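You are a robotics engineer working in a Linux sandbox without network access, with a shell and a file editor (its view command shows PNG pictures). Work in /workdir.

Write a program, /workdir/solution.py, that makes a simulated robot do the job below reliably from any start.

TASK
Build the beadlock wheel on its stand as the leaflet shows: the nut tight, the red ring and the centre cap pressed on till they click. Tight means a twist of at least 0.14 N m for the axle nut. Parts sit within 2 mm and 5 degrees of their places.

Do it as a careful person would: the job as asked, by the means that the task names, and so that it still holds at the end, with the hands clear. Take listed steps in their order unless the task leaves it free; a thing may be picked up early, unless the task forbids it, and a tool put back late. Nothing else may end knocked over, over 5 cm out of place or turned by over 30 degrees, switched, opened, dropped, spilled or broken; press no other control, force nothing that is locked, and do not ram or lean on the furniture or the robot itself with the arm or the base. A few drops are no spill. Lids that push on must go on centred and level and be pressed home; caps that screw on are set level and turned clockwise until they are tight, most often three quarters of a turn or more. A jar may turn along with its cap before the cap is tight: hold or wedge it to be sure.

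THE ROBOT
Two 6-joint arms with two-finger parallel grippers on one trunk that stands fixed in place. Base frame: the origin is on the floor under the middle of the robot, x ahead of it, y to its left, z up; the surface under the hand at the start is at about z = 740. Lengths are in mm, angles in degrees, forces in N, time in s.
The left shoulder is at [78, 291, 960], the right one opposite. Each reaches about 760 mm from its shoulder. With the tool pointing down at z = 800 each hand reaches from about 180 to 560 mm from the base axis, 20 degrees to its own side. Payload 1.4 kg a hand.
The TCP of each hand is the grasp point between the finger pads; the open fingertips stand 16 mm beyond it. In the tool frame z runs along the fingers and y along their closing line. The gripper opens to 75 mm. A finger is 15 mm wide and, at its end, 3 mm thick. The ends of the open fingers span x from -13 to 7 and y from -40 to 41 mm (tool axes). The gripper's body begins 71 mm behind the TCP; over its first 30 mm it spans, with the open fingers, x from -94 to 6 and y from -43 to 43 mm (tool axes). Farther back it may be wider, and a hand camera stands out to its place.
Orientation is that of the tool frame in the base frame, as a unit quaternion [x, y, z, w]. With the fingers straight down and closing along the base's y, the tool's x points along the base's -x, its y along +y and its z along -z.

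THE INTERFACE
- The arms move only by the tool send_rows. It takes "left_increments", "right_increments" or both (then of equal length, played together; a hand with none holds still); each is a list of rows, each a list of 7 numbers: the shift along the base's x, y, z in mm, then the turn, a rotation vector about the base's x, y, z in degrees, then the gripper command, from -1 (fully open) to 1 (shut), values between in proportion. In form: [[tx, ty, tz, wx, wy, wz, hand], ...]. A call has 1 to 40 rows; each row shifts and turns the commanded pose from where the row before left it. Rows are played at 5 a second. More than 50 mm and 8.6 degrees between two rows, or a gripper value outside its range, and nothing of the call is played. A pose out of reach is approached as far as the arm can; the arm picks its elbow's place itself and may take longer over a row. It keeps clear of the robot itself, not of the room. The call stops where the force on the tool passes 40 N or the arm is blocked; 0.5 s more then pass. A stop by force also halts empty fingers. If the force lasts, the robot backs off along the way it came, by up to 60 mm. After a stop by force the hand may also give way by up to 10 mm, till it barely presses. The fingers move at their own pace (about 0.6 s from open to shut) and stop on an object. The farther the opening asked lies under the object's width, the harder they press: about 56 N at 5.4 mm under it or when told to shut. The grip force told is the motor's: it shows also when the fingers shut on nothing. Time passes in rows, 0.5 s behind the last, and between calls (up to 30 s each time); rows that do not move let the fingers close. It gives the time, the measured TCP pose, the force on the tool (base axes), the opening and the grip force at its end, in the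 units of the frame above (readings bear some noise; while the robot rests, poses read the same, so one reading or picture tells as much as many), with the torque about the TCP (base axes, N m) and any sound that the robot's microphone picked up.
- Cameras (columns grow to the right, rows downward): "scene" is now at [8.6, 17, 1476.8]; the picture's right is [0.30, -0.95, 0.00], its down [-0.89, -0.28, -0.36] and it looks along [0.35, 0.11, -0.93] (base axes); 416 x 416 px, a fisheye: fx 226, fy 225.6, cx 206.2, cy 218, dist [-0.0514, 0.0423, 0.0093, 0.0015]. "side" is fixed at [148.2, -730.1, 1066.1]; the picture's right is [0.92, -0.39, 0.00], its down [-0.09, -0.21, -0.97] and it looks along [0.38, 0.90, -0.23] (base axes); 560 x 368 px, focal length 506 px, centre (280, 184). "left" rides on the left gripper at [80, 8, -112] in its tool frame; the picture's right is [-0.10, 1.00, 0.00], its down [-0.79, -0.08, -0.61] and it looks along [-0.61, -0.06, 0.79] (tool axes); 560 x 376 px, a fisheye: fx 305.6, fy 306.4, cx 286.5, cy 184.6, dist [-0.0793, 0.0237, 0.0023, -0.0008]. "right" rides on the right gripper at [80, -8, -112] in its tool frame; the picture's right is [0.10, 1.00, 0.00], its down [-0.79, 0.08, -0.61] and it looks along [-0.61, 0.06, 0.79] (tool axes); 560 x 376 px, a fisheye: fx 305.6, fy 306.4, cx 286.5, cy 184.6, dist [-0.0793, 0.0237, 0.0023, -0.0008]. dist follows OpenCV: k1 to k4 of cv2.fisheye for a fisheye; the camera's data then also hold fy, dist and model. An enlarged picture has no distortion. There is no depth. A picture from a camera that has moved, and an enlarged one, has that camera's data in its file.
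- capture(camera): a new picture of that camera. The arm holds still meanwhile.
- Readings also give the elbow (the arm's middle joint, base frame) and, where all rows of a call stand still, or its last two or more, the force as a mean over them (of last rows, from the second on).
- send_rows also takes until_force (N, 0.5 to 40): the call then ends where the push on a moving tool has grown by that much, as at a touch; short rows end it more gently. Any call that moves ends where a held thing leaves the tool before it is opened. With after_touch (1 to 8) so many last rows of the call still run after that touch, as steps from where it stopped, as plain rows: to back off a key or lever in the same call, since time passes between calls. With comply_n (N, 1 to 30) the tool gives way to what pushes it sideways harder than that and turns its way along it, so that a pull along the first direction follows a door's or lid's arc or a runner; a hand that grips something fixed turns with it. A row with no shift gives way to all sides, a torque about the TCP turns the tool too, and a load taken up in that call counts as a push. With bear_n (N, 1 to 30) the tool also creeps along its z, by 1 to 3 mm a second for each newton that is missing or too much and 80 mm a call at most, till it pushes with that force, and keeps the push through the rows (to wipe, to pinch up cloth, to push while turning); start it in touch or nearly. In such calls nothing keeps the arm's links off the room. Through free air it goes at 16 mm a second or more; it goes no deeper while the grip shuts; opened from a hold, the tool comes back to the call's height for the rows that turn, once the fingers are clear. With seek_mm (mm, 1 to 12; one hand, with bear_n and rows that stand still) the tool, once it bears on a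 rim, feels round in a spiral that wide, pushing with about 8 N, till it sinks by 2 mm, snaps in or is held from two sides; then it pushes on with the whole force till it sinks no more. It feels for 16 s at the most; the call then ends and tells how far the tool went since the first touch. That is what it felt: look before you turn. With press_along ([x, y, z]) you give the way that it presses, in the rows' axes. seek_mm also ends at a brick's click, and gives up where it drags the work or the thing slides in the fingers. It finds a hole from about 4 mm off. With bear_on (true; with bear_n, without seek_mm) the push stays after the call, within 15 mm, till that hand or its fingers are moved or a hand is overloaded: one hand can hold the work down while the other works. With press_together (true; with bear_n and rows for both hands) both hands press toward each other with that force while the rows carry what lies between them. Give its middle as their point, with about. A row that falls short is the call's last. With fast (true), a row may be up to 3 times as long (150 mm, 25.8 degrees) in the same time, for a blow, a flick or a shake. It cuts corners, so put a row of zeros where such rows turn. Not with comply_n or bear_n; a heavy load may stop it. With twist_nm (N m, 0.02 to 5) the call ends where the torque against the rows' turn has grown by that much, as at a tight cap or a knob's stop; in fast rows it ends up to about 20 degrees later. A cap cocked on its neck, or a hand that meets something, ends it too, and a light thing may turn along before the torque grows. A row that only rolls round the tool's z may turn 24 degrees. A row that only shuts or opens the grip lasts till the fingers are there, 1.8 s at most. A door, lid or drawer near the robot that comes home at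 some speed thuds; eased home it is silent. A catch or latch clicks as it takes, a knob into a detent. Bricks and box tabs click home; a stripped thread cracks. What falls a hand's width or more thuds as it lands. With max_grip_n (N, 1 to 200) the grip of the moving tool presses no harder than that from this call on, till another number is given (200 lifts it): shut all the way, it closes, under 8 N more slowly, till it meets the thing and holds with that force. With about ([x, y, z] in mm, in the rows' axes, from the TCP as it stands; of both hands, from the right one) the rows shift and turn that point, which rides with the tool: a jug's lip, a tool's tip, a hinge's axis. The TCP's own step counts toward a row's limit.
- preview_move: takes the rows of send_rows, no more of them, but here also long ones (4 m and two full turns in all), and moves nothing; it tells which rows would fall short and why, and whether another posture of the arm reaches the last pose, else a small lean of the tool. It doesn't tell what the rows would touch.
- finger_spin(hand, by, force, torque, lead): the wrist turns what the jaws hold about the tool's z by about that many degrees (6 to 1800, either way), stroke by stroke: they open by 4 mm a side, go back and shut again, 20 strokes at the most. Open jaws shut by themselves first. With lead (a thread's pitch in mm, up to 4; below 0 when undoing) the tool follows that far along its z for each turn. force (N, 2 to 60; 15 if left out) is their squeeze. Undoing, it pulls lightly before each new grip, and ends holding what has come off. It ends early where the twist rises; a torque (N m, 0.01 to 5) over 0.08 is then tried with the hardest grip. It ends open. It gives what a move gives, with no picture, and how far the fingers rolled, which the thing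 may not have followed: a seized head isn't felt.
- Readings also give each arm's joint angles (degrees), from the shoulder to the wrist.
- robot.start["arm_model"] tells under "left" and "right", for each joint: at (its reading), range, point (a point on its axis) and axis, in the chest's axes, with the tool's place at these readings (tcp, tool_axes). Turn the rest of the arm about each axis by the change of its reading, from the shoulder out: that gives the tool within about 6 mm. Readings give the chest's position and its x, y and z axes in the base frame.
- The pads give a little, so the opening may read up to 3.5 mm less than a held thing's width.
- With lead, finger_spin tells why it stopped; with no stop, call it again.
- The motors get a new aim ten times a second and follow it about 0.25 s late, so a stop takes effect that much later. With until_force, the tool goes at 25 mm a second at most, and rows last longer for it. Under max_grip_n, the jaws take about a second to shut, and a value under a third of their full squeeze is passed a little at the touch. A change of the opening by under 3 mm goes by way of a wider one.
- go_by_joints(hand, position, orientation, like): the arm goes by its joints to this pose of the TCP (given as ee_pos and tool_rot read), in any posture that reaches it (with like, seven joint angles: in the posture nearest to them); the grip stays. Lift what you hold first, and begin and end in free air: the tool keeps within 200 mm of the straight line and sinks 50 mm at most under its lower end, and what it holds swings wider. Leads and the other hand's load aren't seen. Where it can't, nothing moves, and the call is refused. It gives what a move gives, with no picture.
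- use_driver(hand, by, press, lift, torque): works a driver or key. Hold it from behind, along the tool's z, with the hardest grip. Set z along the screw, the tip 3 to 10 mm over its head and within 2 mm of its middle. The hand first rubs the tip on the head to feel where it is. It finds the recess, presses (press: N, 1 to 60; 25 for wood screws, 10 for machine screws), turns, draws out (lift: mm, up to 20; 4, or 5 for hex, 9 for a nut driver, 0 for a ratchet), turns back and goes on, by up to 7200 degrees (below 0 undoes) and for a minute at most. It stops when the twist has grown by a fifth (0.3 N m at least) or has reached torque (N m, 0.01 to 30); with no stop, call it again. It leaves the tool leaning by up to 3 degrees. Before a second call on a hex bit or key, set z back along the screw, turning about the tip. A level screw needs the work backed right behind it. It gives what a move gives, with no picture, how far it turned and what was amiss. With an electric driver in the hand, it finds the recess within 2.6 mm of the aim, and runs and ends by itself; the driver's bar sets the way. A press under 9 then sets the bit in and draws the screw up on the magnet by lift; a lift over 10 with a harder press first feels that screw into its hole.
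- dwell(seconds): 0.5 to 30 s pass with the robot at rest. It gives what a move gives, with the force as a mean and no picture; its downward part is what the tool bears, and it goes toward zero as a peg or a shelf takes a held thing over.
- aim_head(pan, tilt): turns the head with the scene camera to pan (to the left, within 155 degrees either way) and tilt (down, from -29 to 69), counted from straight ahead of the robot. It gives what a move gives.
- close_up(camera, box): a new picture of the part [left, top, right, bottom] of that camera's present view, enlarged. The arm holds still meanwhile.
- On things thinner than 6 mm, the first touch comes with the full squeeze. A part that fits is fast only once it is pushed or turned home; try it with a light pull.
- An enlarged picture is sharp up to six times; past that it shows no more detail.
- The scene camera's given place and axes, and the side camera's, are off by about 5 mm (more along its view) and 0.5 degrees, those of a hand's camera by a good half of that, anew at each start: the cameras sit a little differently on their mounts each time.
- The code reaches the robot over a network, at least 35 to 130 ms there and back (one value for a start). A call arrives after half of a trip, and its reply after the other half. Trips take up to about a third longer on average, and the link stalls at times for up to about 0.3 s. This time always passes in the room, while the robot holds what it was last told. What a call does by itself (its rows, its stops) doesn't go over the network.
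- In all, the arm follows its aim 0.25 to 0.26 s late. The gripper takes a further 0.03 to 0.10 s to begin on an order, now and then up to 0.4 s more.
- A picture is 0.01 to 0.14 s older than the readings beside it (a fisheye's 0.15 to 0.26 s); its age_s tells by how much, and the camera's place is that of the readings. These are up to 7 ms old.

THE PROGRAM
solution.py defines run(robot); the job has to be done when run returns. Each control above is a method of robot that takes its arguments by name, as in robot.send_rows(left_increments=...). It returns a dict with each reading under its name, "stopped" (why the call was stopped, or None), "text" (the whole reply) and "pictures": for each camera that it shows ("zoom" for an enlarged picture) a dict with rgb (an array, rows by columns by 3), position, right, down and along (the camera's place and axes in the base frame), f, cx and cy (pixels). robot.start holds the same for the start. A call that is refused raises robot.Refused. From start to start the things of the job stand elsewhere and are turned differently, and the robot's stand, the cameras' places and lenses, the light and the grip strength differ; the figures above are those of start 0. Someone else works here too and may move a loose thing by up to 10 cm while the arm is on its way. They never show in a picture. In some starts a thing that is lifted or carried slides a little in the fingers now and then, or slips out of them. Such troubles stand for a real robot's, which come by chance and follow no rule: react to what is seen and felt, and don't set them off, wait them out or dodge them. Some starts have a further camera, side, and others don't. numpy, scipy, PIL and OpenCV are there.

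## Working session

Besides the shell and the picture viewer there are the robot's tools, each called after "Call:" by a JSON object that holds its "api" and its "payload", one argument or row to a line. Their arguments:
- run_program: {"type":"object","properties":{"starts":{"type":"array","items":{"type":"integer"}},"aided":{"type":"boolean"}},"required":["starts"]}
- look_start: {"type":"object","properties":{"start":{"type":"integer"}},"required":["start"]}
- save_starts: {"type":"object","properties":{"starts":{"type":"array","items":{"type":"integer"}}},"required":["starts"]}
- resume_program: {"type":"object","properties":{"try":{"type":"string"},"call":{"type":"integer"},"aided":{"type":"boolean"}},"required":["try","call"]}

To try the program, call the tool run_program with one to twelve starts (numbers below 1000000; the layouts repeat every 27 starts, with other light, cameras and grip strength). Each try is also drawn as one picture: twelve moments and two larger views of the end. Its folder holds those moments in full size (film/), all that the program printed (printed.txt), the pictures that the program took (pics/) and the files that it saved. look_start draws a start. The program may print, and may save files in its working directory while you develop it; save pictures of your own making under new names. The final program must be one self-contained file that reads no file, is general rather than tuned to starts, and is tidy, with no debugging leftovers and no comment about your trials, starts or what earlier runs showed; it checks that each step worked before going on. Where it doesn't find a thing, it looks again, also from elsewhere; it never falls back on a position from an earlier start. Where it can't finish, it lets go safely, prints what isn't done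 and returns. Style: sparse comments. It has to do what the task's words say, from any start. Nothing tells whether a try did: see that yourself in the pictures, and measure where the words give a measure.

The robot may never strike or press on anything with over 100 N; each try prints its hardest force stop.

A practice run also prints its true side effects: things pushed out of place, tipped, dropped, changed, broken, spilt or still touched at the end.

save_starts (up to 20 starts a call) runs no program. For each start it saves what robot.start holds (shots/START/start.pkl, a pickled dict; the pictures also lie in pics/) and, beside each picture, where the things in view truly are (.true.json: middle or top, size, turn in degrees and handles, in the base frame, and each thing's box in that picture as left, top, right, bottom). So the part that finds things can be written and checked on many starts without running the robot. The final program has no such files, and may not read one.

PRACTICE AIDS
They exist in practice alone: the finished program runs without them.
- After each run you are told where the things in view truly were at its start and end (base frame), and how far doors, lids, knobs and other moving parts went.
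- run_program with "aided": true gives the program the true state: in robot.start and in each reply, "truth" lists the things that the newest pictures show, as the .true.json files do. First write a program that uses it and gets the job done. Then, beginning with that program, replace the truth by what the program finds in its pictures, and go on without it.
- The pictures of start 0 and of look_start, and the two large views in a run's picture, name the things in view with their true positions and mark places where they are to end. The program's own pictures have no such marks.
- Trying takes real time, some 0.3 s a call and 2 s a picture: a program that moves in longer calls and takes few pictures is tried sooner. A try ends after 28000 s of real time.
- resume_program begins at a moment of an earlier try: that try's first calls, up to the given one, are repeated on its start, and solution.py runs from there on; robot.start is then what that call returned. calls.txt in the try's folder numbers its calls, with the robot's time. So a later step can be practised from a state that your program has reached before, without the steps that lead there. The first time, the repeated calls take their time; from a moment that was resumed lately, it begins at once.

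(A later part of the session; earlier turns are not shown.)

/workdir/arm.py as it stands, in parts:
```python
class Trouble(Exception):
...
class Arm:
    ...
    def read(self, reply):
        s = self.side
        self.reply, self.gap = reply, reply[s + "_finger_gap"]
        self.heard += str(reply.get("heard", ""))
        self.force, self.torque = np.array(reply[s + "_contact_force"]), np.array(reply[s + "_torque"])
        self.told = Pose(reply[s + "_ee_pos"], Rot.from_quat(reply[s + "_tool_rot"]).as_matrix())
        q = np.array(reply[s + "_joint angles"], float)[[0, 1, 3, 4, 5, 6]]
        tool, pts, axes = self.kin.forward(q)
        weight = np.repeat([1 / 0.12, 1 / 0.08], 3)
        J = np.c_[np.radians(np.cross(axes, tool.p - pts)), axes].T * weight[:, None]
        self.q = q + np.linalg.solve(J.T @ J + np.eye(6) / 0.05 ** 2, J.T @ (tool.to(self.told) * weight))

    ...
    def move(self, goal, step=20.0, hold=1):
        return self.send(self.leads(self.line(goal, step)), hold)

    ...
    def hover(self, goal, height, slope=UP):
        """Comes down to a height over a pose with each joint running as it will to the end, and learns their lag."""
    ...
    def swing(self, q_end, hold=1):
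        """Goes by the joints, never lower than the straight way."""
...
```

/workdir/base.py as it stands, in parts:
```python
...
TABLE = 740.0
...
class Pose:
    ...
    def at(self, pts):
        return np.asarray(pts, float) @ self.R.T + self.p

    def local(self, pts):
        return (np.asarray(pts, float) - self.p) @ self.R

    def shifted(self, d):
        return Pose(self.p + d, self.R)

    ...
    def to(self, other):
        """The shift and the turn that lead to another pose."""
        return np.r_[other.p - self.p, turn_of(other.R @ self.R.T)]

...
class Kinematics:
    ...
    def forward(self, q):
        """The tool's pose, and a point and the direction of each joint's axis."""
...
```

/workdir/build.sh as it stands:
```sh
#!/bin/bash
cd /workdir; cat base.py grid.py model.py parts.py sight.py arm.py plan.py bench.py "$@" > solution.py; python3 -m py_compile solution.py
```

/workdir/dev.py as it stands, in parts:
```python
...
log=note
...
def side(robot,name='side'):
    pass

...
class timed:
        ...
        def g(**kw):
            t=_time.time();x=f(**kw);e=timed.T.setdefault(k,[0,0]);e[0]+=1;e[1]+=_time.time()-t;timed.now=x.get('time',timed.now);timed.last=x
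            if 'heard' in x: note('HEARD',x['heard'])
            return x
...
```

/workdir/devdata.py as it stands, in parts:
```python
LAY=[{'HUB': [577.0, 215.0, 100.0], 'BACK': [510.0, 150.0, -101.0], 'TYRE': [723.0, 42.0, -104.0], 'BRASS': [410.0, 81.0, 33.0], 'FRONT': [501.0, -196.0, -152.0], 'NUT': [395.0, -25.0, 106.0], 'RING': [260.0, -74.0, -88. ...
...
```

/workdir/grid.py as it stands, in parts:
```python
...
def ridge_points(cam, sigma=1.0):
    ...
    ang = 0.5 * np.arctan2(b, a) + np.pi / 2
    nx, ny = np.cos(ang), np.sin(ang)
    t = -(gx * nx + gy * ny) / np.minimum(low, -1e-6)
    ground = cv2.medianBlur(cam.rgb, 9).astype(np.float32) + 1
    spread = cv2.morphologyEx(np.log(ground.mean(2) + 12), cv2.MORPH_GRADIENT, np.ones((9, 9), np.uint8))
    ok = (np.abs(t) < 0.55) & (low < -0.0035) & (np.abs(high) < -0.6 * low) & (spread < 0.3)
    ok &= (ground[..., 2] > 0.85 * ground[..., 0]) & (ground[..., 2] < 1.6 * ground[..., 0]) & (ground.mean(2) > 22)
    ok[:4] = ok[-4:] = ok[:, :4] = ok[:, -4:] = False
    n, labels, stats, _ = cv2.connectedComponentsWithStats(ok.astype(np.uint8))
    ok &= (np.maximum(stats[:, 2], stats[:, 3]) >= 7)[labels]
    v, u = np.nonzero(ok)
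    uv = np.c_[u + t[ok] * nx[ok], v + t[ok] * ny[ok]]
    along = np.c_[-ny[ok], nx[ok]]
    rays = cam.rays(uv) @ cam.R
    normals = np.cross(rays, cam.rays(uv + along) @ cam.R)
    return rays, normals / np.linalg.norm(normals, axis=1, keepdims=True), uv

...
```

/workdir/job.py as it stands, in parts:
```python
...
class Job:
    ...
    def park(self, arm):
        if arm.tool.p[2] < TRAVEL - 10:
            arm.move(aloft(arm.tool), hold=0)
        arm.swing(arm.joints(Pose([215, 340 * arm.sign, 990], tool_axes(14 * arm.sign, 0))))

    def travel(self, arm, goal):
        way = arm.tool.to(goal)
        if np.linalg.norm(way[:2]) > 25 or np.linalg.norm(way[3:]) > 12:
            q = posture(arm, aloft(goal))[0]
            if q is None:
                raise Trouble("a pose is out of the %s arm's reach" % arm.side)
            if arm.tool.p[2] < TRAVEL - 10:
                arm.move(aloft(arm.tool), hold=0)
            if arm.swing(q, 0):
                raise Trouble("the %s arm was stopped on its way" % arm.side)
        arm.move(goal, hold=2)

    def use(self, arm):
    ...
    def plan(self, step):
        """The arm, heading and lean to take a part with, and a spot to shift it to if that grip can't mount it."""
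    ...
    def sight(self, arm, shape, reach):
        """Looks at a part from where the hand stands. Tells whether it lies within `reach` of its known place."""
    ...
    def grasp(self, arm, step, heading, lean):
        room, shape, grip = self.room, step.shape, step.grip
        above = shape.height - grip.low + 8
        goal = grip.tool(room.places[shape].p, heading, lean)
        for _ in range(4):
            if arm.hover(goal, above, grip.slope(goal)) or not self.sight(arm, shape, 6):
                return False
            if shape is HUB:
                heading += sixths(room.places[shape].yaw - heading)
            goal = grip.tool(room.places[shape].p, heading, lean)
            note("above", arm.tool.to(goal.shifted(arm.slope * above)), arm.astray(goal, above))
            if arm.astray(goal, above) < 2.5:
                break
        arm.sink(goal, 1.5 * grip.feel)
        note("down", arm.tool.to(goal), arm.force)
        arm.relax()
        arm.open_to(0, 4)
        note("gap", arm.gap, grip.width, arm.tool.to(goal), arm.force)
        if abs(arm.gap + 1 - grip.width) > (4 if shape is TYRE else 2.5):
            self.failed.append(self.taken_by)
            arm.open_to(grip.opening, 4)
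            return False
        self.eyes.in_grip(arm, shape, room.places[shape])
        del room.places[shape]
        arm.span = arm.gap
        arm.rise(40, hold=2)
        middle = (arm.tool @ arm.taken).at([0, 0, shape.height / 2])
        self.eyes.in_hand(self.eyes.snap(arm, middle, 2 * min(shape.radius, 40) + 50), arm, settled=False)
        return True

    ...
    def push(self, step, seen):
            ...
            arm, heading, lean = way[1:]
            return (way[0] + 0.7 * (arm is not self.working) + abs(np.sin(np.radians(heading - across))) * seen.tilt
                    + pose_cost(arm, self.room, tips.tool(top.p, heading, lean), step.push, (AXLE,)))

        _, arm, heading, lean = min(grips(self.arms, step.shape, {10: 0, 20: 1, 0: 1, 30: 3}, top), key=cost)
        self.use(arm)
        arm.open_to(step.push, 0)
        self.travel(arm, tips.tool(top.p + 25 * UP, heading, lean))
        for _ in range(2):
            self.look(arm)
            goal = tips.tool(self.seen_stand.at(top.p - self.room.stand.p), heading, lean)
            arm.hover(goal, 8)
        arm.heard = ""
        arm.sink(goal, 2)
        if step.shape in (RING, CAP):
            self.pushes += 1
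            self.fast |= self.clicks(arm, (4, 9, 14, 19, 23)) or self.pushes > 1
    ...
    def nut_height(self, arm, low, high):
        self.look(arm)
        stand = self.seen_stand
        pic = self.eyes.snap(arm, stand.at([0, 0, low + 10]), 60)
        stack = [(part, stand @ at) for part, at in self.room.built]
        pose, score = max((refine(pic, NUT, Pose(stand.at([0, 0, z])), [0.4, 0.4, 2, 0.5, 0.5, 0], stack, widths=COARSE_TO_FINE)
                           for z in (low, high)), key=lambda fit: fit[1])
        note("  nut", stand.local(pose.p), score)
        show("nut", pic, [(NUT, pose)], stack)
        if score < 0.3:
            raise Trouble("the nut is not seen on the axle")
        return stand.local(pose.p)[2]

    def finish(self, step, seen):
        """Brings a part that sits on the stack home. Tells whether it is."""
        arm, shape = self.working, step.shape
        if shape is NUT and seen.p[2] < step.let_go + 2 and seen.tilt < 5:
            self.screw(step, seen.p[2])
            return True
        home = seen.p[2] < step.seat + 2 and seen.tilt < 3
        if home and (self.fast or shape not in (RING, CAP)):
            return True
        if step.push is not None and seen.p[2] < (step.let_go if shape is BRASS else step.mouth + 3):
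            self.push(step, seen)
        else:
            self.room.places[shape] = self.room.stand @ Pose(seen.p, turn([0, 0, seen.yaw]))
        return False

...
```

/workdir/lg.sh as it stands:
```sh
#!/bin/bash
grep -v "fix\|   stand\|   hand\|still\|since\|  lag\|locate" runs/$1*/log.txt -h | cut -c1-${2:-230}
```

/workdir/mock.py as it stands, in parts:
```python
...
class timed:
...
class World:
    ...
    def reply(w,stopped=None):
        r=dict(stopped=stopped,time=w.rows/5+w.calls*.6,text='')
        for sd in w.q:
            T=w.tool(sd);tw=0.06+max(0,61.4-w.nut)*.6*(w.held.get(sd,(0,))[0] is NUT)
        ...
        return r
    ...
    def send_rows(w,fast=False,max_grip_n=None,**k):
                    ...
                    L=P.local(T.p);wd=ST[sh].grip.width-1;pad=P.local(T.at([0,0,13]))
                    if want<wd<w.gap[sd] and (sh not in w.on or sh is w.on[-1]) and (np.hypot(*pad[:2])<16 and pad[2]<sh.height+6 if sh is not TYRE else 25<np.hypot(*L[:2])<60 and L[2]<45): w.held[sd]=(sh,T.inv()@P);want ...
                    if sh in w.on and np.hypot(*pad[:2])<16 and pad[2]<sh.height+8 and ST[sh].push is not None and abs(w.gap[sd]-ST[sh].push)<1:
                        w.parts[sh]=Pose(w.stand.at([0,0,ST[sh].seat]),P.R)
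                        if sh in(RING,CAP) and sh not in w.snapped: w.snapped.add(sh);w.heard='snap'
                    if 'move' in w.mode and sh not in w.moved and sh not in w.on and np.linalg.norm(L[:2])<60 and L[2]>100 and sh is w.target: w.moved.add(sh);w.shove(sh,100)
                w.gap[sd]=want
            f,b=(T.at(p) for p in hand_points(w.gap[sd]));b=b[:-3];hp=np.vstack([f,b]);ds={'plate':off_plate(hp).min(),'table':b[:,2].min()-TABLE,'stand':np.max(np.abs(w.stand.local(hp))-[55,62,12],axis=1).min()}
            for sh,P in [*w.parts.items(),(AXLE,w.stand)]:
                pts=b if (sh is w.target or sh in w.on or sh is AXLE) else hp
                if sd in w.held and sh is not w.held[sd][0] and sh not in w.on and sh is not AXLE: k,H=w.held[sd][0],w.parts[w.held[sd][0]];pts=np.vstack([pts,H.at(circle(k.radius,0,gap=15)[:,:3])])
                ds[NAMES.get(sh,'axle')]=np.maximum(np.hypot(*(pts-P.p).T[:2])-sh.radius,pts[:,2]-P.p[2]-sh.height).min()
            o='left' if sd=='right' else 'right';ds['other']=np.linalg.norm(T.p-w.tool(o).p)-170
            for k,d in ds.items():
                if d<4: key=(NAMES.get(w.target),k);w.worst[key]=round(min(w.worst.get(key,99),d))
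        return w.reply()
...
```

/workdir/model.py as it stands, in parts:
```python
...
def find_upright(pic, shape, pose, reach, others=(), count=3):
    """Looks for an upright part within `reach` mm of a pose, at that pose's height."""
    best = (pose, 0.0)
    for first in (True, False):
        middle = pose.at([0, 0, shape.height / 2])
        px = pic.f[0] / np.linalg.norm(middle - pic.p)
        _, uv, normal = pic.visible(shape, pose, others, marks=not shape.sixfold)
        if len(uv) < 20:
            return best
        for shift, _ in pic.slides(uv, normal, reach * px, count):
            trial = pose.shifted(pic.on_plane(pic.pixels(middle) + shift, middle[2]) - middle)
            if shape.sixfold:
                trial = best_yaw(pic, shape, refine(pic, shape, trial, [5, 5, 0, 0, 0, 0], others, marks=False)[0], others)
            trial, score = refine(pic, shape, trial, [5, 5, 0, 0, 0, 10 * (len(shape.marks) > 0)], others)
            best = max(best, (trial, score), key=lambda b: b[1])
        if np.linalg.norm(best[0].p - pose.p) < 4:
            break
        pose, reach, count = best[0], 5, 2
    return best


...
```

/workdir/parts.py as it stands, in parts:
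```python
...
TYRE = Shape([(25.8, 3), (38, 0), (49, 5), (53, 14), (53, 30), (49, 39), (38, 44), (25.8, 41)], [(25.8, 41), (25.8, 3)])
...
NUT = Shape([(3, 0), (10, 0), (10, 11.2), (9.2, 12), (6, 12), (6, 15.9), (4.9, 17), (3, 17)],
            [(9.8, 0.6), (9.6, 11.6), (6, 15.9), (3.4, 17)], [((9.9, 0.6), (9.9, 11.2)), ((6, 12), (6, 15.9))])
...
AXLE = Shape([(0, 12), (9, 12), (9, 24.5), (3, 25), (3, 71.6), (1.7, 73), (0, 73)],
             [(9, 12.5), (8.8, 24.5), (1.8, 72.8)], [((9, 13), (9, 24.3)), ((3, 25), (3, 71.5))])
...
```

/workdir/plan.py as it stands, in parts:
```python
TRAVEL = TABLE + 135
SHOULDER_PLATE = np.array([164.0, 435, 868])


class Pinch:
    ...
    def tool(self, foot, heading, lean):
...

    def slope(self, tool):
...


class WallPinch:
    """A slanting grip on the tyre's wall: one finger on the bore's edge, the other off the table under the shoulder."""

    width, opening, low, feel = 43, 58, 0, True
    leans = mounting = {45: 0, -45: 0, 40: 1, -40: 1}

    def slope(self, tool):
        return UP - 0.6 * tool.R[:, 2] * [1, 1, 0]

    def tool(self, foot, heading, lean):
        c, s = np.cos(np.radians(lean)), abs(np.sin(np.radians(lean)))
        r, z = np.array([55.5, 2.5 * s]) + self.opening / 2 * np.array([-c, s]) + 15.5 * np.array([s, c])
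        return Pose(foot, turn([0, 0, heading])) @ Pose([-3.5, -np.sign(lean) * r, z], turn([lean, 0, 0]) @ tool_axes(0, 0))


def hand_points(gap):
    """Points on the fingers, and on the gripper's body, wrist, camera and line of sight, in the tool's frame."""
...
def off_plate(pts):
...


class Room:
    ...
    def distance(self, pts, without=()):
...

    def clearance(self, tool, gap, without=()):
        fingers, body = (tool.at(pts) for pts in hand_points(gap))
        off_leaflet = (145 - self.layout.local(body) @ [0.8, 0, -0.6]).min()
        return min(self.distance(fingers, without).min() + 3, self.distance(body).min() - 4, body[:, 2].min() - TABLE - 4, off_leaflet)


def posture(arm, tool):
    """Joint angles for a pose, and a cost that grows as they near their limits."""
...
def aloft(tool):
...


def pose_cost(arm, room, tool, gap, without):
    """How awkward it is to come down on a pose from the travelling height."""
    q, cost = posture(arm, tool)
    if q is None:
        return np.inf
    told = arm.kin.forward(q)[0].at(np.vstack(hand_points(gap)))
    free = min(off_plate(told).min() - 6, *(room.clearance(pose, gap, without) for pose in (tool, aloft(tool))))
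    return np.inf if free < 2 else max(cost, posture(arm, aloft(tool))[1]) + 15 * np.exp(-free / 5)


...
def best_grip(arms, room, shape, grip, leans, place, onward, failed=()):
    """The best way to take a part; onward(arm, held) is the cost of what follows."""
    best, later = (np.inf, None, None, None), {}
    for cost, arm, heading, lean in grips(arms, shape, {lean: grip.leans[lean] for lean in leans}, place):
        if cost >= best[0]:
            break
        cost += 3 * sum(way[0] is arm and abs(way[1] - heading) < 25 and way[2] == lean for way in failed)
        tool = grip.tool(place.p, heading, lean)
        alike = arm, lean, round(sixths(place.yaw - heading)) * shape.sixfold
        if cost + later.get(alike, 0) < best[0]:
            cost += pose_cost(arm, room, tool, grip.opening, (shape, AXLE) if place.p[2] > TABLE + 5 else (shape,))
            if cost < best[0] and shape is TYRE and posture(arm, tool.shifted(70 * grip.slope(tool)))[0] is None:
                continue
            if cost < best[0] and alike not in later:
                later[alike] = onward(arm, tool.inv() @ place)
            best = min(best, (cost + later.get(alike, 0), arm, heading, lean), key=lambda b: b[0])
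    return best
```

View /workdir/v/t122.png

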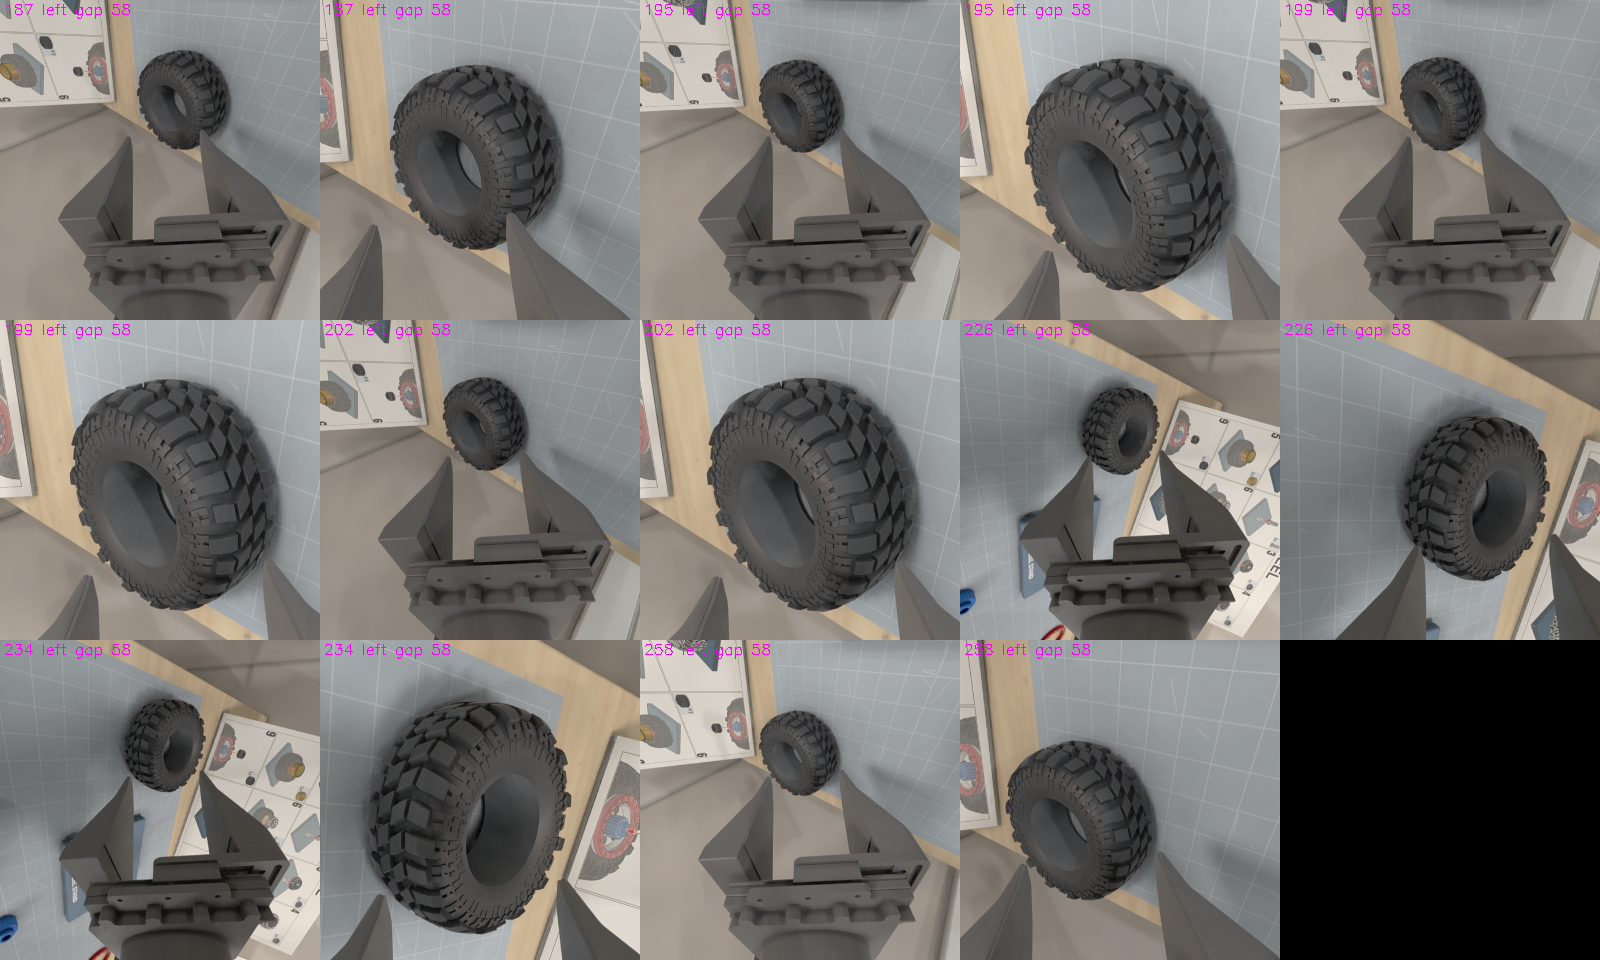

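```bash
cd /workdir; cat > t38.py <<'EOF'
import re,glob,numpy as np
rows=[]
for r in sorted(glob.glob('runs/03[45]*')+glob.glob('runs/04[1-9]*')):
    try: t=open(r+'/log.txt').read().split('===== tyre')[1].split('=====')[0]
    except Exception: continue
    for l in t.split('\n'):
        n=[float(x) for x in re.findall(r'-?\d+\.?\d*(?:e-?\d+)?',l)]
        if l.startswith('plan'): h,le=n[1:3];side=l.split()[2]
        if l.startswith('   locate'): loc=n
        if l.startswith('down'): dn=np.array(n)
        if l.startswith('gap'):
            a=np.radians(h);out=-np.sign(le)*np.array([-np.sin(a),np.cos(a),0]);tan=np.array([np.cos(a),np.sin(a),0]);af=np.array(n[2:])
            rows.append([r[5:],side[0],le,n[0],-dn[:3]@out,-dn[:3]@tan,-dn[2],-af[:3]@out,-af[2],loc[4],dn[6:9]@out,None])
        if l.startswith('   grip') : g=np.array(n);rows[-1][-1]=(round(g[:3]@out,1),round(g[2],1),round(g[3:6]@np.cross([0,0,1],out),1))
for x in sorted(rows,key=lambda x:x[4]): print('%-13s %s %4.0f gap %4.1f  out %5.1f tan %5.1f z %5.1f | after out %5.1f z %5.1f score %.2f F %5.1f %s'%tuple(x),'<<<<' if x[3]<35 else '')
EOF
python3 t38.py
```

```text
035_start64   l  -45 gap  0.0  out -17.9 tan  -4.5 z  57.1 | after out -18.2 z  57.1 score 0.68 F  -0.1 None <<<<
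041_start111  l  -45 gap  0.0  out -10.3 tan   0.8 z  33.5 | after out -12.0 z  35.7 score 0.70 F   4.1 None <<<<
035_start64   l  -40 gap 42.0  out  -5.4 tan   3.9 z   1.2 | after out  -6.8 z   2.3 score 0.71 F   0.2 (np.float64(-1.3), np.float64(1.3), np.float64(-1.6)) 
035_start54   l  -45 gap 41.8  out  -1.3 tan   0.9 z   0.2 | after out  -1.7 z   1.6 score 0.47 F  10.3 (np.float64(-0.9), np.float64(0.7), np.float64(-0.6)) 
035_start78   l  -45 gap 42.6  out  -1.1 tan   7.3 z   0.5 | after out  -1.9 z   1.6 score 0.70 F   3.5 (np.float64(-0.2), np.float64(0.4), np.float64(-0.6)) 
034_start35   r   45 gap 41.6  out  -0.8 tan   1.1 z  -0.6 | after out  -1.0 z   1.1 score 0.42 F   7.8 (np.float64(-0.6), np.float64(0.3), np.float64(-1.0)) 
041_start122  r   45 gap 42.4  out  -0.3 tan   4.5 z  -0.6 | after out  -2.9 z   3.0 score 0.46 F   8.1 (np.float64(-2.7), np.float64(1.6), np.float64(-2.1)) 
041_start108  l  -45 gap 41.2  out   0.2 tan   2.7 z   1.4 | after out  -0.2 z   3.0 score 0.45 F   7.0 (np.float64(-0.4), np.float64(-0.1), np.float64(-0.7)) 
035_start77   l  -45 gap 41.5  out   0.3 tan   1.8 z  -0.1 | after out   0.5 z   1.0 score 0.55 F   7.3 (np.float64(0.6), np.float64(0.2), np.float64(-0.1)) 
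035_start76   r   45 gap 42.1  out   0.4 tan  -1.0 z   0.2 | after out   0.2 z   1.1 score 0.59 F   5.4 (np.float64(1.0), np.float64(0.2), np.float64(-0.4)) 
041_start127  l  -45 gap 41.0  out   0.4 tan   1.0 z   0.5 | after out   0.2 z   1.6 score 0.51 F   5.7 (np.float64(-1.2), np.float64(-0.3), np.float64(-0.1)) 
035_start80   l  -45 gap 42.0  out   0.5 tan  -0.2 z  -0.2 | after out   0.5 z   0.6 score 0.53 F   5.5 (np.float64(-0.3), np.float64(-0.1), np.float64(-0.4)) 
035_start63   l  -45 gap 41.3  out   0.5 tan  -0.3 z  -0.8 | after out   0.3 z   0.7 score 0.49 F   8.2 (np.float64(-1.6), np.float64(0.9), np.float64(-0.1)) 
034_start44   l  -45 gap 41.9  out   0.7 tan  -1.0 z   0.1 | after out   0.7 z   1.3 score 0.62 F   1.8 (np.float64(0.0), np.float64(-0.1), np.float64(-0.8)) 
041_start119  r  -45 gap 42.2  out   0.7 tan   0.2 z  -1.2 | after out   0.5 z   0.3 score 0.51 F   7.6 (np.float64(-0.1), np.float64(0.1), np.float64(-0.3)) 
041_start124  l  -45 gap 41.8  out   0.8 tan   0.6 z  -0.2 | after out   0.2 z   1.0 score 0.54 F   7.2 (np.float64(0.5), np.float64(0.5), np.float64(-0.2)) 
035_start79   l  -40 gap 41.5  out   0.8 tan  -0.0 z   0.5 | after out   1.1 z   2.1 score 0.67 F   4.4 (np.float64(0.5), np.float64(0.1), np.float64(-0.3)) 
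035_start66   l  -45 gap 41.5  out   0.9 tan   0.6 z   0.2 | after out   0.6 z   1.8 score 0.63 F   8.3 (np.float64(-0.5), np.float64(-0.1), np.float64(-0.5)) 
034_start47   l  -45 gap 41.1  out   0.9 tan  -0.7 z   0.6 | after out   0.7 z   2.0 score 0.61 F   4.8 (np.float64(-0.8), np.float64(0.6), np.float64(0.3)) 
041_start114  l  -45 gap 41.6  out   0.9 tan   1.9 z   0.5 | after out   0.6 z   1.8 score 0.66 F   8.3 (np.float64(-0.2), np.float64(-0.0), np.float64(-0.5)) 
041_start124  l  -45 gap 28.7  out   1.0 tan  -0.3 z   0.2 | after out  -2.0 z   7.8 score 0.59 F   5.6 None <<<<
041_start115  l  -45 gap 41.5  out   1.0 tan   0.5 z  -1.0 | after out   0.6 z   0.3 score 0.46 F   8.4 (np.float64(-0.7), np.float64(0.2), np.float64(-0.1)) 
035_start59   l  -45 gap 41.2  out   1.1 tan  -0.4 z  -0.5 | after out   0.6 z   0.9 score 0.68 F   6.7 (np.float64(-0.6), np.float64(0.2), np.float64(0.8)) 
041_start111  l  -40 gap 41.2  out   1.2 tan   0.3 z  -0.3 | after out   1.6 z   0.2 score 0.72 F   4.3 (np.float64(-0.0), np.float64(-0.2), np.float64(-0.0)) 
035_start76   r  -45 gap 28.7  out   1.2 tan   3.0 z  -0.9 | after out  -3.4 z   7.5 score 0.52 F   3.8 None <<<<
041_start110  l   45 gap 42.3  out   1.3 tan  -2.4 z   0.6 | after out   1.0 z   1.7 score 0.57 F   2.2 (np.float64(-1.1), np.float64(-0.1), np.float64(0.3)) 
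035_start72   l  -45 gap 41.8  out   1.3 tan   0.6 z   0.3 | after out   1.3 z   1.9 score 0.53 F   8.3 (np.float64(0.7), np.float64(0.2), np.float64(0.0)) 
041_start122  l   45 gap 28.1  out   1.5 tan  -0.6 z  -0.4 | after out  -2.5 z   8.0 score 0.64 F   6.0 None <<<<
041_start111  l  -45 gap 30.3  out   1.7 tan  -1.2 z  -0.7 | after out  -1.6 z   6.8 score 0.70 F   5.6 None <<<<
041_start112  l  -45 gap 41.4  out   1.7 tan  -0.4 z   0.1 | after out   1.3 z   1.6 score 0.53 F   8.8 (np.float64(-0.2), np.float64(-0.2), np.float64(-0.1)) 
035_start69   l  -45 gap 41.6  out   1.7 tan  -0.3 z   0.0 | after out   1.7 z   1.1 score 0.65 F   5.9 (np.float64(-0.1), np.float64(-0.0), np.float64(-0.1)) 
041_start109  l  -45 gap 41.5  out   1.8 tan   2.0 z   0.1 | after out   1.8 z   1.6 score 0.61 F   5.5 (np.float64(-0.1), np.float64(0.0), np.float64(-0.2)) 
035_start79   l  -45 gap 27.9  out   2.2 tan  -2.8 z   0.6 | after out  -0.3 z   8.8 score 0.74 F   4.4 None <<<<
041_start129  l  -40 gap 41.3  out   2.3 tan  -1.2 z  -0.5 | after out   1.2 z   1.1 score 0.68 F   5.4 (np.float64(-0.1), np.float64(0.6), np.float64(0.6)) 
041_start122  l  -45 gap 28.2  out   2.7 tan   2.4 z  -0.2 | after out  -2.0 z   8.5 score 0.42 F   4.7 None <<<<
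041_start129  l  -45 gap 30.2  out   2.9 tan  -2.1 z  -1.3 | after out  -1.0 z   7.1 score 0.75 F   4.2 None <<<<
```

```bash
cd /workdir; ./lg.sh 041_start114 140 | grep -B5 -A6 "STOPPED"; echo; ./lg.sh 041_start108 140 | grep -B7 -A8 "MISHAP"; grep -B8 "MISHAP Trouble" runs/041_start108/log.txt | cut -c1-150; ls runs/041_start108/*nut.png; for r in runs/035* runs/041*; do grep "^  nut" $r/log.txt | awk '{printf "%s ",$NF}'; echo; done
```

```text
on stack [[60.4  67.05 67.19 67.31 74.96 77.58 79.55]
 [ 0.29  0.57  0.56  0.56  0.08  0.11  0.14]]
placed [ 0.41  0.24 67.05] -0.1 0.3 0.57
sweep left 10 200.0
stroke 67.05 19.2 [-4.8  3.3  3. ] [0.01 0.05 0.05] [ 0.24  2.19 -0.79  1.17 -0.07 -0.58]
STOPPED stopped in row 1 (left hand): the held thing left the tool; the commanded pose is now the measured one
stroke 66.49 10.8 [-5.5  5.   4.8] [-0.1   0.    0.02] [ 0.33  2.82  0.21 -0.02 -0.38 -0.98]
stroke 65.93 18.6 [-4.   4.2  3.2] [-0.01  0.07  0.04] [ 0.19  2.01  0.09  0.48 -0.09 -0.76]
stroke 65.38 19.0 [-4.9  5.3  2.4] [-0.09  0.    0.03] [ 0.19  2.44 -0.91  1.27 -0.5  -0.87]
stroke 64.82 18.9 [-5.6  5.1  2.4] [-0.05  0.02  0.05] [ 0.23  2.27 -0.55  0.94 -0.18 -0.87]
  nut [-0.32  0.13 64.46] 0.59
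stroke 64.46 19.2 [-6.1  3.8  3.7] [-0.07  0.03  0.02] [ 0.21  2.47 -0.2   0.46  0.32 -0.74]

above [-0.99 -1.04  0.2  -0.21 -0.4  -0.42] 1.47
down [ 1.82  0.52  0.71  0.16 -0.59  0.11] [-1.8 -1.3  7. ]
gap 42.3 43.4 [ 0.76  0.21 -0.8  -0.07 -0.34  0.01] [-0.9 -0.5 -0.4]
   grip [ 0.87  0.21 -0.   -0.11  0.31 -1.66] 0.66
 rehearse [ 1.48 -1.44  0.78] 0.67
 rehearse [-0.13 -2.77 -3.09] 1.21
 rehearse [0.13 1.79 0.58] 0.21
MISHAP Slipped('a part slipped out of the right hand')
RECOVER [514.23   8.05 788.35] 32.4
on stack [[43.76 45.85 46.27 53.29 54.04 59.28 61.8 ]
 [ 0.47  0.3   0.29  0.15  0.15  0.11  0.13]]
placed [-0.24 -0.09 43.76] -4.13 0.59 0.47
===== nut 0.0 ('sim 328 real 859 cpu 113', {'send_rows': (114, 354), 'aim_head': (1, 2), 'capture': (1, 2), 'close_up': (87, 238)})
plan 6.21 right [39.86 30.  ]
plan 6.19 right [39.91 30.  ]
above [-0.86 -0.86 -0.34 -0.27  0.    0.02] 1.27
--
  nut [ 0.41  0.3  66.73] 0.48
stroke 66.73 19.0 [-6.  -4.7  2.4] [0.02 0.02 0.05] [ 0.1   2.44 -0.6   0.84  0.82  0.82]
stroke 66.39 18.9 [-6.3 -6.1  2.3] [-0.01  0.03  0.08] [ 0.09  2.19 -0.02  0.19  1.12  0.82]
stroke 66.06 19.3 [-7.4 -5.5  2.3] [0.07 0.04 0.04] [ 0.1   2.49 -0.67  0.82  1.17  1.23]
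stroke 65.73 18.9 [-8.  -5.7  3.1] [0.03 0.04 0.09] [ 0.05  2.33 -0.4   0.55  0.84  0.83]
stroke 65.39 19.0 [-5.6 -4.6  2.8] [0.04 0.05 0.09] [ 0.08  2.49 -0.59  0.67  1.13  1.22]
  nut [ 0.31  0.6  65.31] 0.23
MISHAP Trouble('the nut is not seen on the axle')
RECOVER [517.32   5.93 739.99] 30.1
on stack [[63.66]
 [ 0.6 ]]
placed [-0.48  0.13 63.66] -0.07 0.25 0.6
sweep right 30 120.0
stroke 63.66 19.0 [-4.7 -4.3  2.6] [0.01 0.02 0.1 ] [ 0.08  2.    0.32 -0.07  0.79  0.93]
stroke 63.32 18.7 [-6.3 -5.2  2.3] [0.02 0.04 0.09] [ 0.19  2.69 -1.09  1.3   0.68  1.14]
stroke 62.99 18.8 [-5.9 -6.   2.4] [0.02 0.03 0.08] [ 0.34  2.61 -1.02  1.46  0.64  1.05]
stroke 66.39 18.9 [-6.3 -6.1  2.3] [-0.01  0.03  0.08] [ 0.09  2.19 -0.02  0.19  1.12  0.82]
stroke 66.06 19.3 [-7.4 -5.5  2.3] [0.07 0.04 0.04] [ 0.1   2.49 -0.67  0.82  1.17  1.23]
stroke 65.73 18.9 [-8.  -5.7  3.1] [0.03 0.04 0.09] [ 0.05  2.33 -0.4   0.55  0.84  0.83]
stroke 65.39 19.0 [-5.6 -4.6  2.8] [0.04 0.05 0.09] [ 0.08  2.49 -0.59  0.67  1.13  1.22]
   fix [ 0.04  0.08 -0.05  0.09 -0.22 -0.33] 8 [0.24 0.15 0.17]
   still [-0.18  0.12  0.04 -0.   -0.   -0.01] 0.49 [-0.25  0.18  0.02  0.   -0.   -0.14] 0.49
   stand [-0.18  0.12  0.04 -0.   -0.   -0.01] 0.49 True
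  nut [ 0.31  0.6  65.31] 0.23
MISHAP Trouble('the nut is not seen on the axle')
runs/041_start108/100_nut.png
runs/041_start108/106_nut.png
runs/041_start108/108_nut.png
runs/041_start108/98_nut.png
0.23 0.51 0.52 0.5 
0.48 0.46 0.46 0.46 0.5 
0.49 0.42 0.51 
0.56 0.56 0.54 
0.45 0.49 0.43 0.42 0.47 
0.61 0.58 
0.43 0.45 0.48 0.48 
0.56 0.6 
0.52 0.52 0.51 
0.56 0.51 0.53 
0.53 0.53 
0.47 0.49 0.48 
0.48 0.23 0.51 0.51 
0.55 0.58 
0.59 0.5 
0.52 0.54 
0.5 0.49 0.47 
0.59 0.52 
0.59 0.52 0.52 
0.5 0.53 
0.51 0.54 0.47 
0.56 0.53 
0.57 0.51 0.51 0.51 
0.58 0.55 0.53 
```

```bash
cd /workdir; python3 - <<'EOF'
def edit(f,*pairs):
    s=open(f).read()
    for a,b in pairs:
        assert s.count(a)==1,(f,a,s.count(a))
        s=s.replace(a,b)
    open(f,'w').write(s)
edit('plan.py',
('''SHOULDER_PLATE = np.array([164.0, 435, 868])
''','''SHOULDER_PLATE = np.array([164.0, 435, 868])
SIDE_WALL, LINK_RADIUS = 375, 45
'''),
('leans = mounting = {45: 0, -45: 0, 40: 1, -40: 1}','leans = mounting = {45: 0.3, -45: 0.3, 40: 0, -40: 0}'),
('np.array([55.5, 2.5 * s])','np.array([53, 2.5 * s])'),
('''    def clearance(self, tool, gap, without=()):
        fingers, body = (tool.at(pts) for pts in hand_points(gap))
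        off_leaflet = (145 - self.layout.local(body) @ [0.8, 0, -0.6]).min()
        return min(self.distance(fingers, without).min() + 3, self.distance(body).min() - 4, body[:, 2].min() - TABLE - 4, off_leaflet)
''','''    def off_wall(self, pts):
        return SIDE_WALL - self.layout.local(pts)[:, 1].max()

    def clearance(self, tool, gap, without=()):
        fingers, body = (tool.at(pts) for pts in hand_points(gap))
        off_leaflet = (145 - self.layout.local(body) @ [0.8, 0, -0.6]).min()
        return min(self.distance(fingers, without).min() + 3, self.distance(body).min() - 4, body[:, 2].min() - TABLE - 4,
                   off_leaflet, self.off_wall(body))
'''),
('''    q, cost = posture(arm, tool)
    if q is None:
        return np.inf
    told = arm.kin.forward(q)[0].at(np.vstack(hand_points(gap)))
    free = min(off_plate(told).min() - 6, *(room.clearance(pose, gap, without) for pose in (tool, aloft(tool))))
    return np.inf if free < 2 else max(cost, posture(arm, aloft(tool))[1]) + 15 * np.exp(-free / 5)
''','''    strain, free = 0.0, np.inf
    for pose in (tool, aloft(tool)):
        q, cost = posture(arm, pose)
        if q is None:
            return np.inf
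        told, joints, _ = arm.kin.forward(q)
        strain = max(strain, cost)
        free = min(free, room.clearance(pose, gap, without), off_plate(told.at(np.vstack(hand_points(gap)))).min() - 6,
                   room.off_wall(joints[2:] + pose.p - told.p) - LINK_RADIUS)
        if free < 2:
            return np.inf
    return strain + 15 * np.exp(-free / 5)
'''),
('and way[2] == lean for way in failed','and abs(way[2] - lean) < 8 for way in failed'),
('''            cost += pose_cost(arm, room, tool, grip.opening, (shape, AXLE) if place.p[2] > TABLE + 5 else (shape,))
            if cost < best[0] and shape is TYRE and posture(arm, tool.shifted(70 * grip.slope(tool)))[0] is None:
                continue
''','''            without = (shape, AXLE) if place.p[2] > TABLE + 5 else (shape,)
            cost += pose_cost(arm, room, tool, grip.opening, without)
            if cost < best[0] and shape is TYRE:
                if pose_cost(arm, room, tool.shifted(70 * grip.slope(tool)), grip.opening, without) == np.inf:
                    continue
'''))
edit('job.py',
('''        way = arm.tool.to(goal)
        if np''','''        way, stopped = arm.tool.to(goal), None
        if np'''),
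('''            if arm.swing(q, 0):
                raise Trouble("the %s arm was stopped on its way" % arm.side)
        arm.move(goal, hold=2)
''','''            stopped = arm.swing(q, 0)
        if stopped or arm.move(goal, hold=2):
            raise Trouble("the %s arm was stopped on its way" % arm.side)
'''),
('''            if arm.hover(goal, above, grip.slope(goal)) or not self.sight(arm, shape, 6):
                return False
''','''            if arm.hover(goal, above, grip.slope(goal)):
                raise Trouble("the %s arm was stopped over the %s" % (arm.side, step.name))
            if not self.sight(arm, shape, 6):
                return False
'''),
('for z in (low, high)), key','for z in (low - 1.5, low, high)), key'))
edit('mock.py',
("            for sh,P in [*w.parts.items(),(AXLE,w.stand)]:","            J=w.kin[sd].forward(w.q[sd])[1];ds['wall']=min(388-45-w.stand.local(J[2:])[:,1].max(),388-w.stand.local(hp)[:,1].max())-12\n            for sh,P in [*w.parts.items(),(AXLE,w.stand)]:"))
EOF
./build.sh dev.py job.py; (python3 mock.py plain 2 3 10 17 24 0 1 4 5 6 7 8 9 > /tmp/m1.txt 2>&1 & python3 mock.py plain 11 12 13 14 15 16 18 19 20 21 22 23 25 26 > /tmp/m2.txt 2>&1; wait); grep -hv "is built" /tmp/m1.txt /tmp/m2.txt
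```

```text
Still running in the background as job /tmp/bash_jobs.1000/13deafdcbafc (pid 9546).
```

```bash
cd /workdir; grep -hv "is built" /tmp/m1.txt /tmp/m2.txt; grep -c "is built" /tmp/m1.txt /tmp/m2.txt
```

```text
2 8 nut 61.50 2 rows 1492 calls 238 pics 80 {} 42s
3 8 nut 61.55 2 rows 1595 calls 247 pics 80 {(None, 'wall'): -1, ('back rim half', 'wall'): -1, ('brass ring', 'wall'): -1, ('cap', 'wall'): -1} 46s
10 8 nut 61.90 2 rows 1666 calls 254 pics 86 {} 64s
17 8 nut 60.47 2 rows 1718 calls 274 pics 80 {} 44s
24 8 nut 61.81 2 rows 1590 calls 252 pics 86 {} 66s
0 8 nut 61.22 2 rows 1626 calls 276 pics 80 {} 73s
1 8 nut 61.55 2 rows 1523 calls 238 pics 80 {} 74s
4 8 nut 60.28 2 rows 1831 calls 284 pics 80 {} 84s
5 8 nut 60.56 2 rows 2074 calls 354 pics 86 {} 88s
6 8 nut 60.52 2 rows 1644 calls 265 pics 80 {} 64s
7 8 nut 61.20 2 rows 1606 calls 251 pics 80 {} 60s
8 8 nut 60.91 2 rows 1919 calls 313 pics 92 {} 82s
9 8 nut 61.90 2 rows 1636 calls 252 pics 86 {} 65s
11 8 nut 61.67 2 rows 1631 calls 250 pics 80 {} 48s
12 8 nut 61.03 2 rows 1670 calls 287 pics 80 {} 42s
13 8 nut 60.47 2 rows 1884 calls 298 pics 86 {} 57s
14 8 nut 60.60 2 rows 1708 calls 270 pics 80 {} 62s
15 8 nut 61.90 2 rows 1619 calls 249 pics 86 {} 99s
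16 8 nut 61.90 2 rows 1451 calls 230 pics 80 {} 68s
18 8 nut 60.64 2 rows 1843 calls 330 pics 80 {} 66s
19 8 nut 61.85 2 rows 1555 calls 235 pics 80 {} 80s
20 8 nut 61.86 2 rows 1606 calls 254 pics 86 {} 87s
21 8 nut 61.85 2 rows 1497 calls 232 pics 80 {} 64s
22 8 nut 61.50 2 rows 1701 calls 262 pics 86 {} 66s
23 8 nut 60.03 2 rows 2105 calls 338 pics 92 {} 81s
25 8 nut 61.85 2 rows 1607 calls 253 pics 86 {} 67s
26 8 nut 61.02 2 rows 1715 calls 271 pics 86 {} 72s
/tmp/m1.txt:13
/tmp/m2.txt:14
```

```bash
cd /workdir; sed -i 's/arm.swing(arm.joints(Pose(\[215, 340 \* arm.sign, 990\], tool_axes(14 \* arm.sign, 0))))/arm.swing(arm.joints(Pose([215, 325 * arm.sign, 990], tool_axes(0, 0))))/' job.py; grep -n "325" job.py; cat > final.sh <<'EOF'
#!/bin/bash
# builds the final solution.py: the sources without the logging calls
cd /workdir; cat base.py grid.py model.py parts.py sight.py arm.py plan.py bench.py job.py | grep -vE '^\s*(note|show|dump)\(' | sed 's/Job(timed(robot))/Job(robot)/' > solution.py
python3 -m py_compile solution.py; grep -nE 'note\(|show\(|dump\(|timed' solution.py; wc solution.py
EOF
chmod +x final.sh; ./final.sh; python3 -m pyflakes solution.py 2>&1 | head; python3 - <<'EOF'
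import ast,re,collections
src=open('/workdir/solution.py').read();t=ast.parse(src)
names=collections.Counter(re.findall(r'[A-Za-z_]\w*',src))
for n in ast.walk(t):
    if isinstance(n,(ast.FunctionDef,ast.ClassDef)) and names[n.name]<2: print('unused',n.name)
    if isinstance(n,ast.FunctionDef):
        st={x.id for x in ast.walk(n) if isinstance(x,ast.Name) and isinstance(x.ctx,ast.Store)}|{a.arg for a in n.args.args}
        ld={x.id for x in ast.walk(n) if isinstance(x,ast.Name) and isinstance(x.ctx,ast.Load)}
        if st-ld-{'_','self'}: print(n.name,st-ld-{'_','self'})
at_s={x.attr for x in ast.walk(t) if isinstance(x,ast.Attribute) and isinstance(x.ctx,ast.Store)}
at_l={x.attr for x in ast.walk(t) if isinstance(x,ast.Attribute) and isinstance(x.ctx,ast.Load)}
print('attrs',at_s-at_l)
print([k for k,v in names.items() if k.isupper() and v<2 and len(k)>2], max(map(len,src.split('\n'))))
EOF
(python3 mock.py move 2 3 10 > /tmp/m1.txt 2>&1 & python3 mock.py move 17 24 30 > /tmp/m2.txt 2>&1; wait); cat /tmp/m1.txt /tmp/m2.txt
```

```text
35:        arm.swing(arm.joints(Pose([215, 325 * arm.sign, 990], tool_axes(0, 0))))
 1818 11283 88183 solution.py
python3.13: No module named pyflakes
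ridge_points {'n'}
find_upright {'first'}
unused __matmul__
edges {'marks'}
slope {'tool'}
finish {'arm'}
attrs {'force'}
['MORPH_GRADIENT', 'INTER_LINEAR', 'BORDER_REPLICATE', 'INTER_AREA'] 144
The wheel is built.
2 8 nut 61.90 2 rows 1745 calls 284 pics 118 {} 79s
The wheel is built.
3 8 nut 61.90 2 rows 1724 calls 274 pics 112 {} 71s
The wheel is built.
10 8 nut 60.74 2 rows 2345 calls 373 pics 130 {} 122s
      MISHAP Trouble('neither arm can take the nut')
      MISHAP Trouble('neither arm can take the nut')
      MISHAP Trouble('neither arm can take the nut')
      MISHAP Trouble('neither arm can take the nut')
      MISHAP Trouble('neither arm can take the nut')
      MISHAP Trouble('neither arm can take the nut')
      MISHAP Trouble('neither arm can take the nut')
      MISHAP Trouble('neither arm can take the nut')
Not done: nut, red ring, cap (neither arm can take the nut).
17 5 nut 67.50 0 rows 882 calls 155 pics 77 {} 283s
The wheel is built.
24 8 nut 61.86 2 rows 1763 calls 287 pics 118 {} 63s
The wheel is built.
30 8 nut 61.90 2 rows 1838 calls 292 pics 118 {} 85s
```

```bash
cd /workdir; python3 -c "
from devdata import LAY
print(LAY[17])"; timeout 200 python3 -u mock.py move,tell 17 | head -12; for r in runs/034* runs/035* runs/041*; do python3 - $r <<'EOF'
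import sys,re,numpy as np
r=sys.argv[1];t=open(r+'/log.txt').read()
for sec in t.split('===== ')[1:]:
    m=re.findall(r'look round \[(.*?)\] \[(.*?)\] (\S+)',sec)
    if m:
        a=np.array(m[0][0].split(),float);b=np.array(m[-1][1].split(),float);print(r[5:],sec[:8],a[:2],b[:2],round(np.linalg.norm(a-b)),len(m))
EOF
done
```

```text
{'HUB': [478.0, 648.0, 65.0], 'BACK': [206.0, 579.0, -2.0], 'TYRE': [404.0, 555.0, -100.0], 'BRASS': [212.0, 435.0, -135.0], 'FRONT': [397.0, 280.0, 40.0], 'NUT': [250.0, 279.0, -142.0], 'RING': [303.0, 153.0, 15.0], 'CAP': [282.0, 225.0, 132.0], 'STAND': [365.0, 415.0, -90.0]}
      MISHAP hub [484.61 650.03 740.  ] [424.28 724.53 740.  ] [ 52.68 307.5    0.  ]
      MISHAP back rim half [212.61 581.03 740.  ] [284.3  649.39 740.  ] [-87.3  232.36   0.  ]
      MISHAP tyre [410.61 557.03 740.  ] [489.47 565.59 740.  ] [117.86 148.56   0.  ]
      MISHAP brass ring [218.61 437.03 740.  ] [256.68 507.72 740.  ] [-114.92   90.69    0.  ]
      MISHAP front rim half [403.61 282.03 740.  ] [385.64 198.97 740.  ] [  14.03 -218.06    0.  ]
      MISHAP nut [256.61 281.03 740.  ] [175.04 255.63 740.  ] [-196.57 -161.4     0.  ]
      MISHAP Trouble('neither arm can take the nut')
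      MISHAP Trouble('neither arm can take the nut')
      MISHAP Trouble('neither arm can take the nut')
      MISHAP Trouble('neither arm can take the nut')
      MISHAP Trouble('neither arm can take the nut')
      MISHAP Trouble('neither arm can take the nut')
034_start44 hub 0.0  [536.61 628.83] [483.73 648.37] 56 1
035_start54 brass ri [406.    90.62] [352.41 102.91] 55 1
035_start59 hub 0.0  [610.19 367.32] [505.94 246.26] 160 3
035_start59 back rim [597.79 274.75] [610.91 207.66] 68 1
035_start79 hub 0.0  [573.74 139.76] [580.57 126.96] 15 1
041_start110 tyre 0.0 [485.58 316.52] [415.69 361.18] 83 1
041_start122 tyre 0.0 [643.49  39.53] [674.    28.88] 32 1
041_start124 brass ri [464.   197.31] [475.8  250.26] 54 1
041_start129 tyre 0.0 [611.39 125.23] [553.19 170.52] 74 1
```

```bash
cd /workdir; python3 - <<'EOF'
def edit(f,*pairs):
    s=open(f).read()
    for a,b in pairs:
        assert s.count(a)==1,(f,a,s.count(a))
        s=s.replace(a,b)
    open(f,'w').write(s)
edit('grid.py',('n, labels, stats, _ =','_, labels, stats, _ ='))
edit('model.py',('for first in (True, False):','for _ in range(2):'))
edit('job.py',('arm, shape = self.working, step.shape\n        if shape is NUT and','shape = step.shape\n        if shape is NUT and'))
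edit('arm.py',('''self.force, self.torque = np.array(reply[s + "_contact_force"]), np.array(reply[s + "_torque"])''','''self.torque = np.array(reply[s + "_torque"])'''))
open('dev.py','a').write("Arm.force=property(lambda a:np.array(a.reply[a.side+'_contact_force']))\n")
open('util.py','a').write("Arm.force=property(lambda a:np.array(a.reply[a.side+'_contact_force']))\n")
EOF
tail -3 dev.py | cut -c1-100; ./build.sh dev.py job.py; python3 mock.py plain 3
```

```text
    @staticmethod
    def report(): return 'sim %.0f real %.0f cpu %.0f'%(timed.now,_time.time()-timed.t0,_time.proces
Arm.force=property(lambda a:np.array(a.reply[a.side+'_contact_force']))
The wheel is built.
3 8 nut 61.60 2 rows 1570 calls 246 pics 80 {} 49s
```

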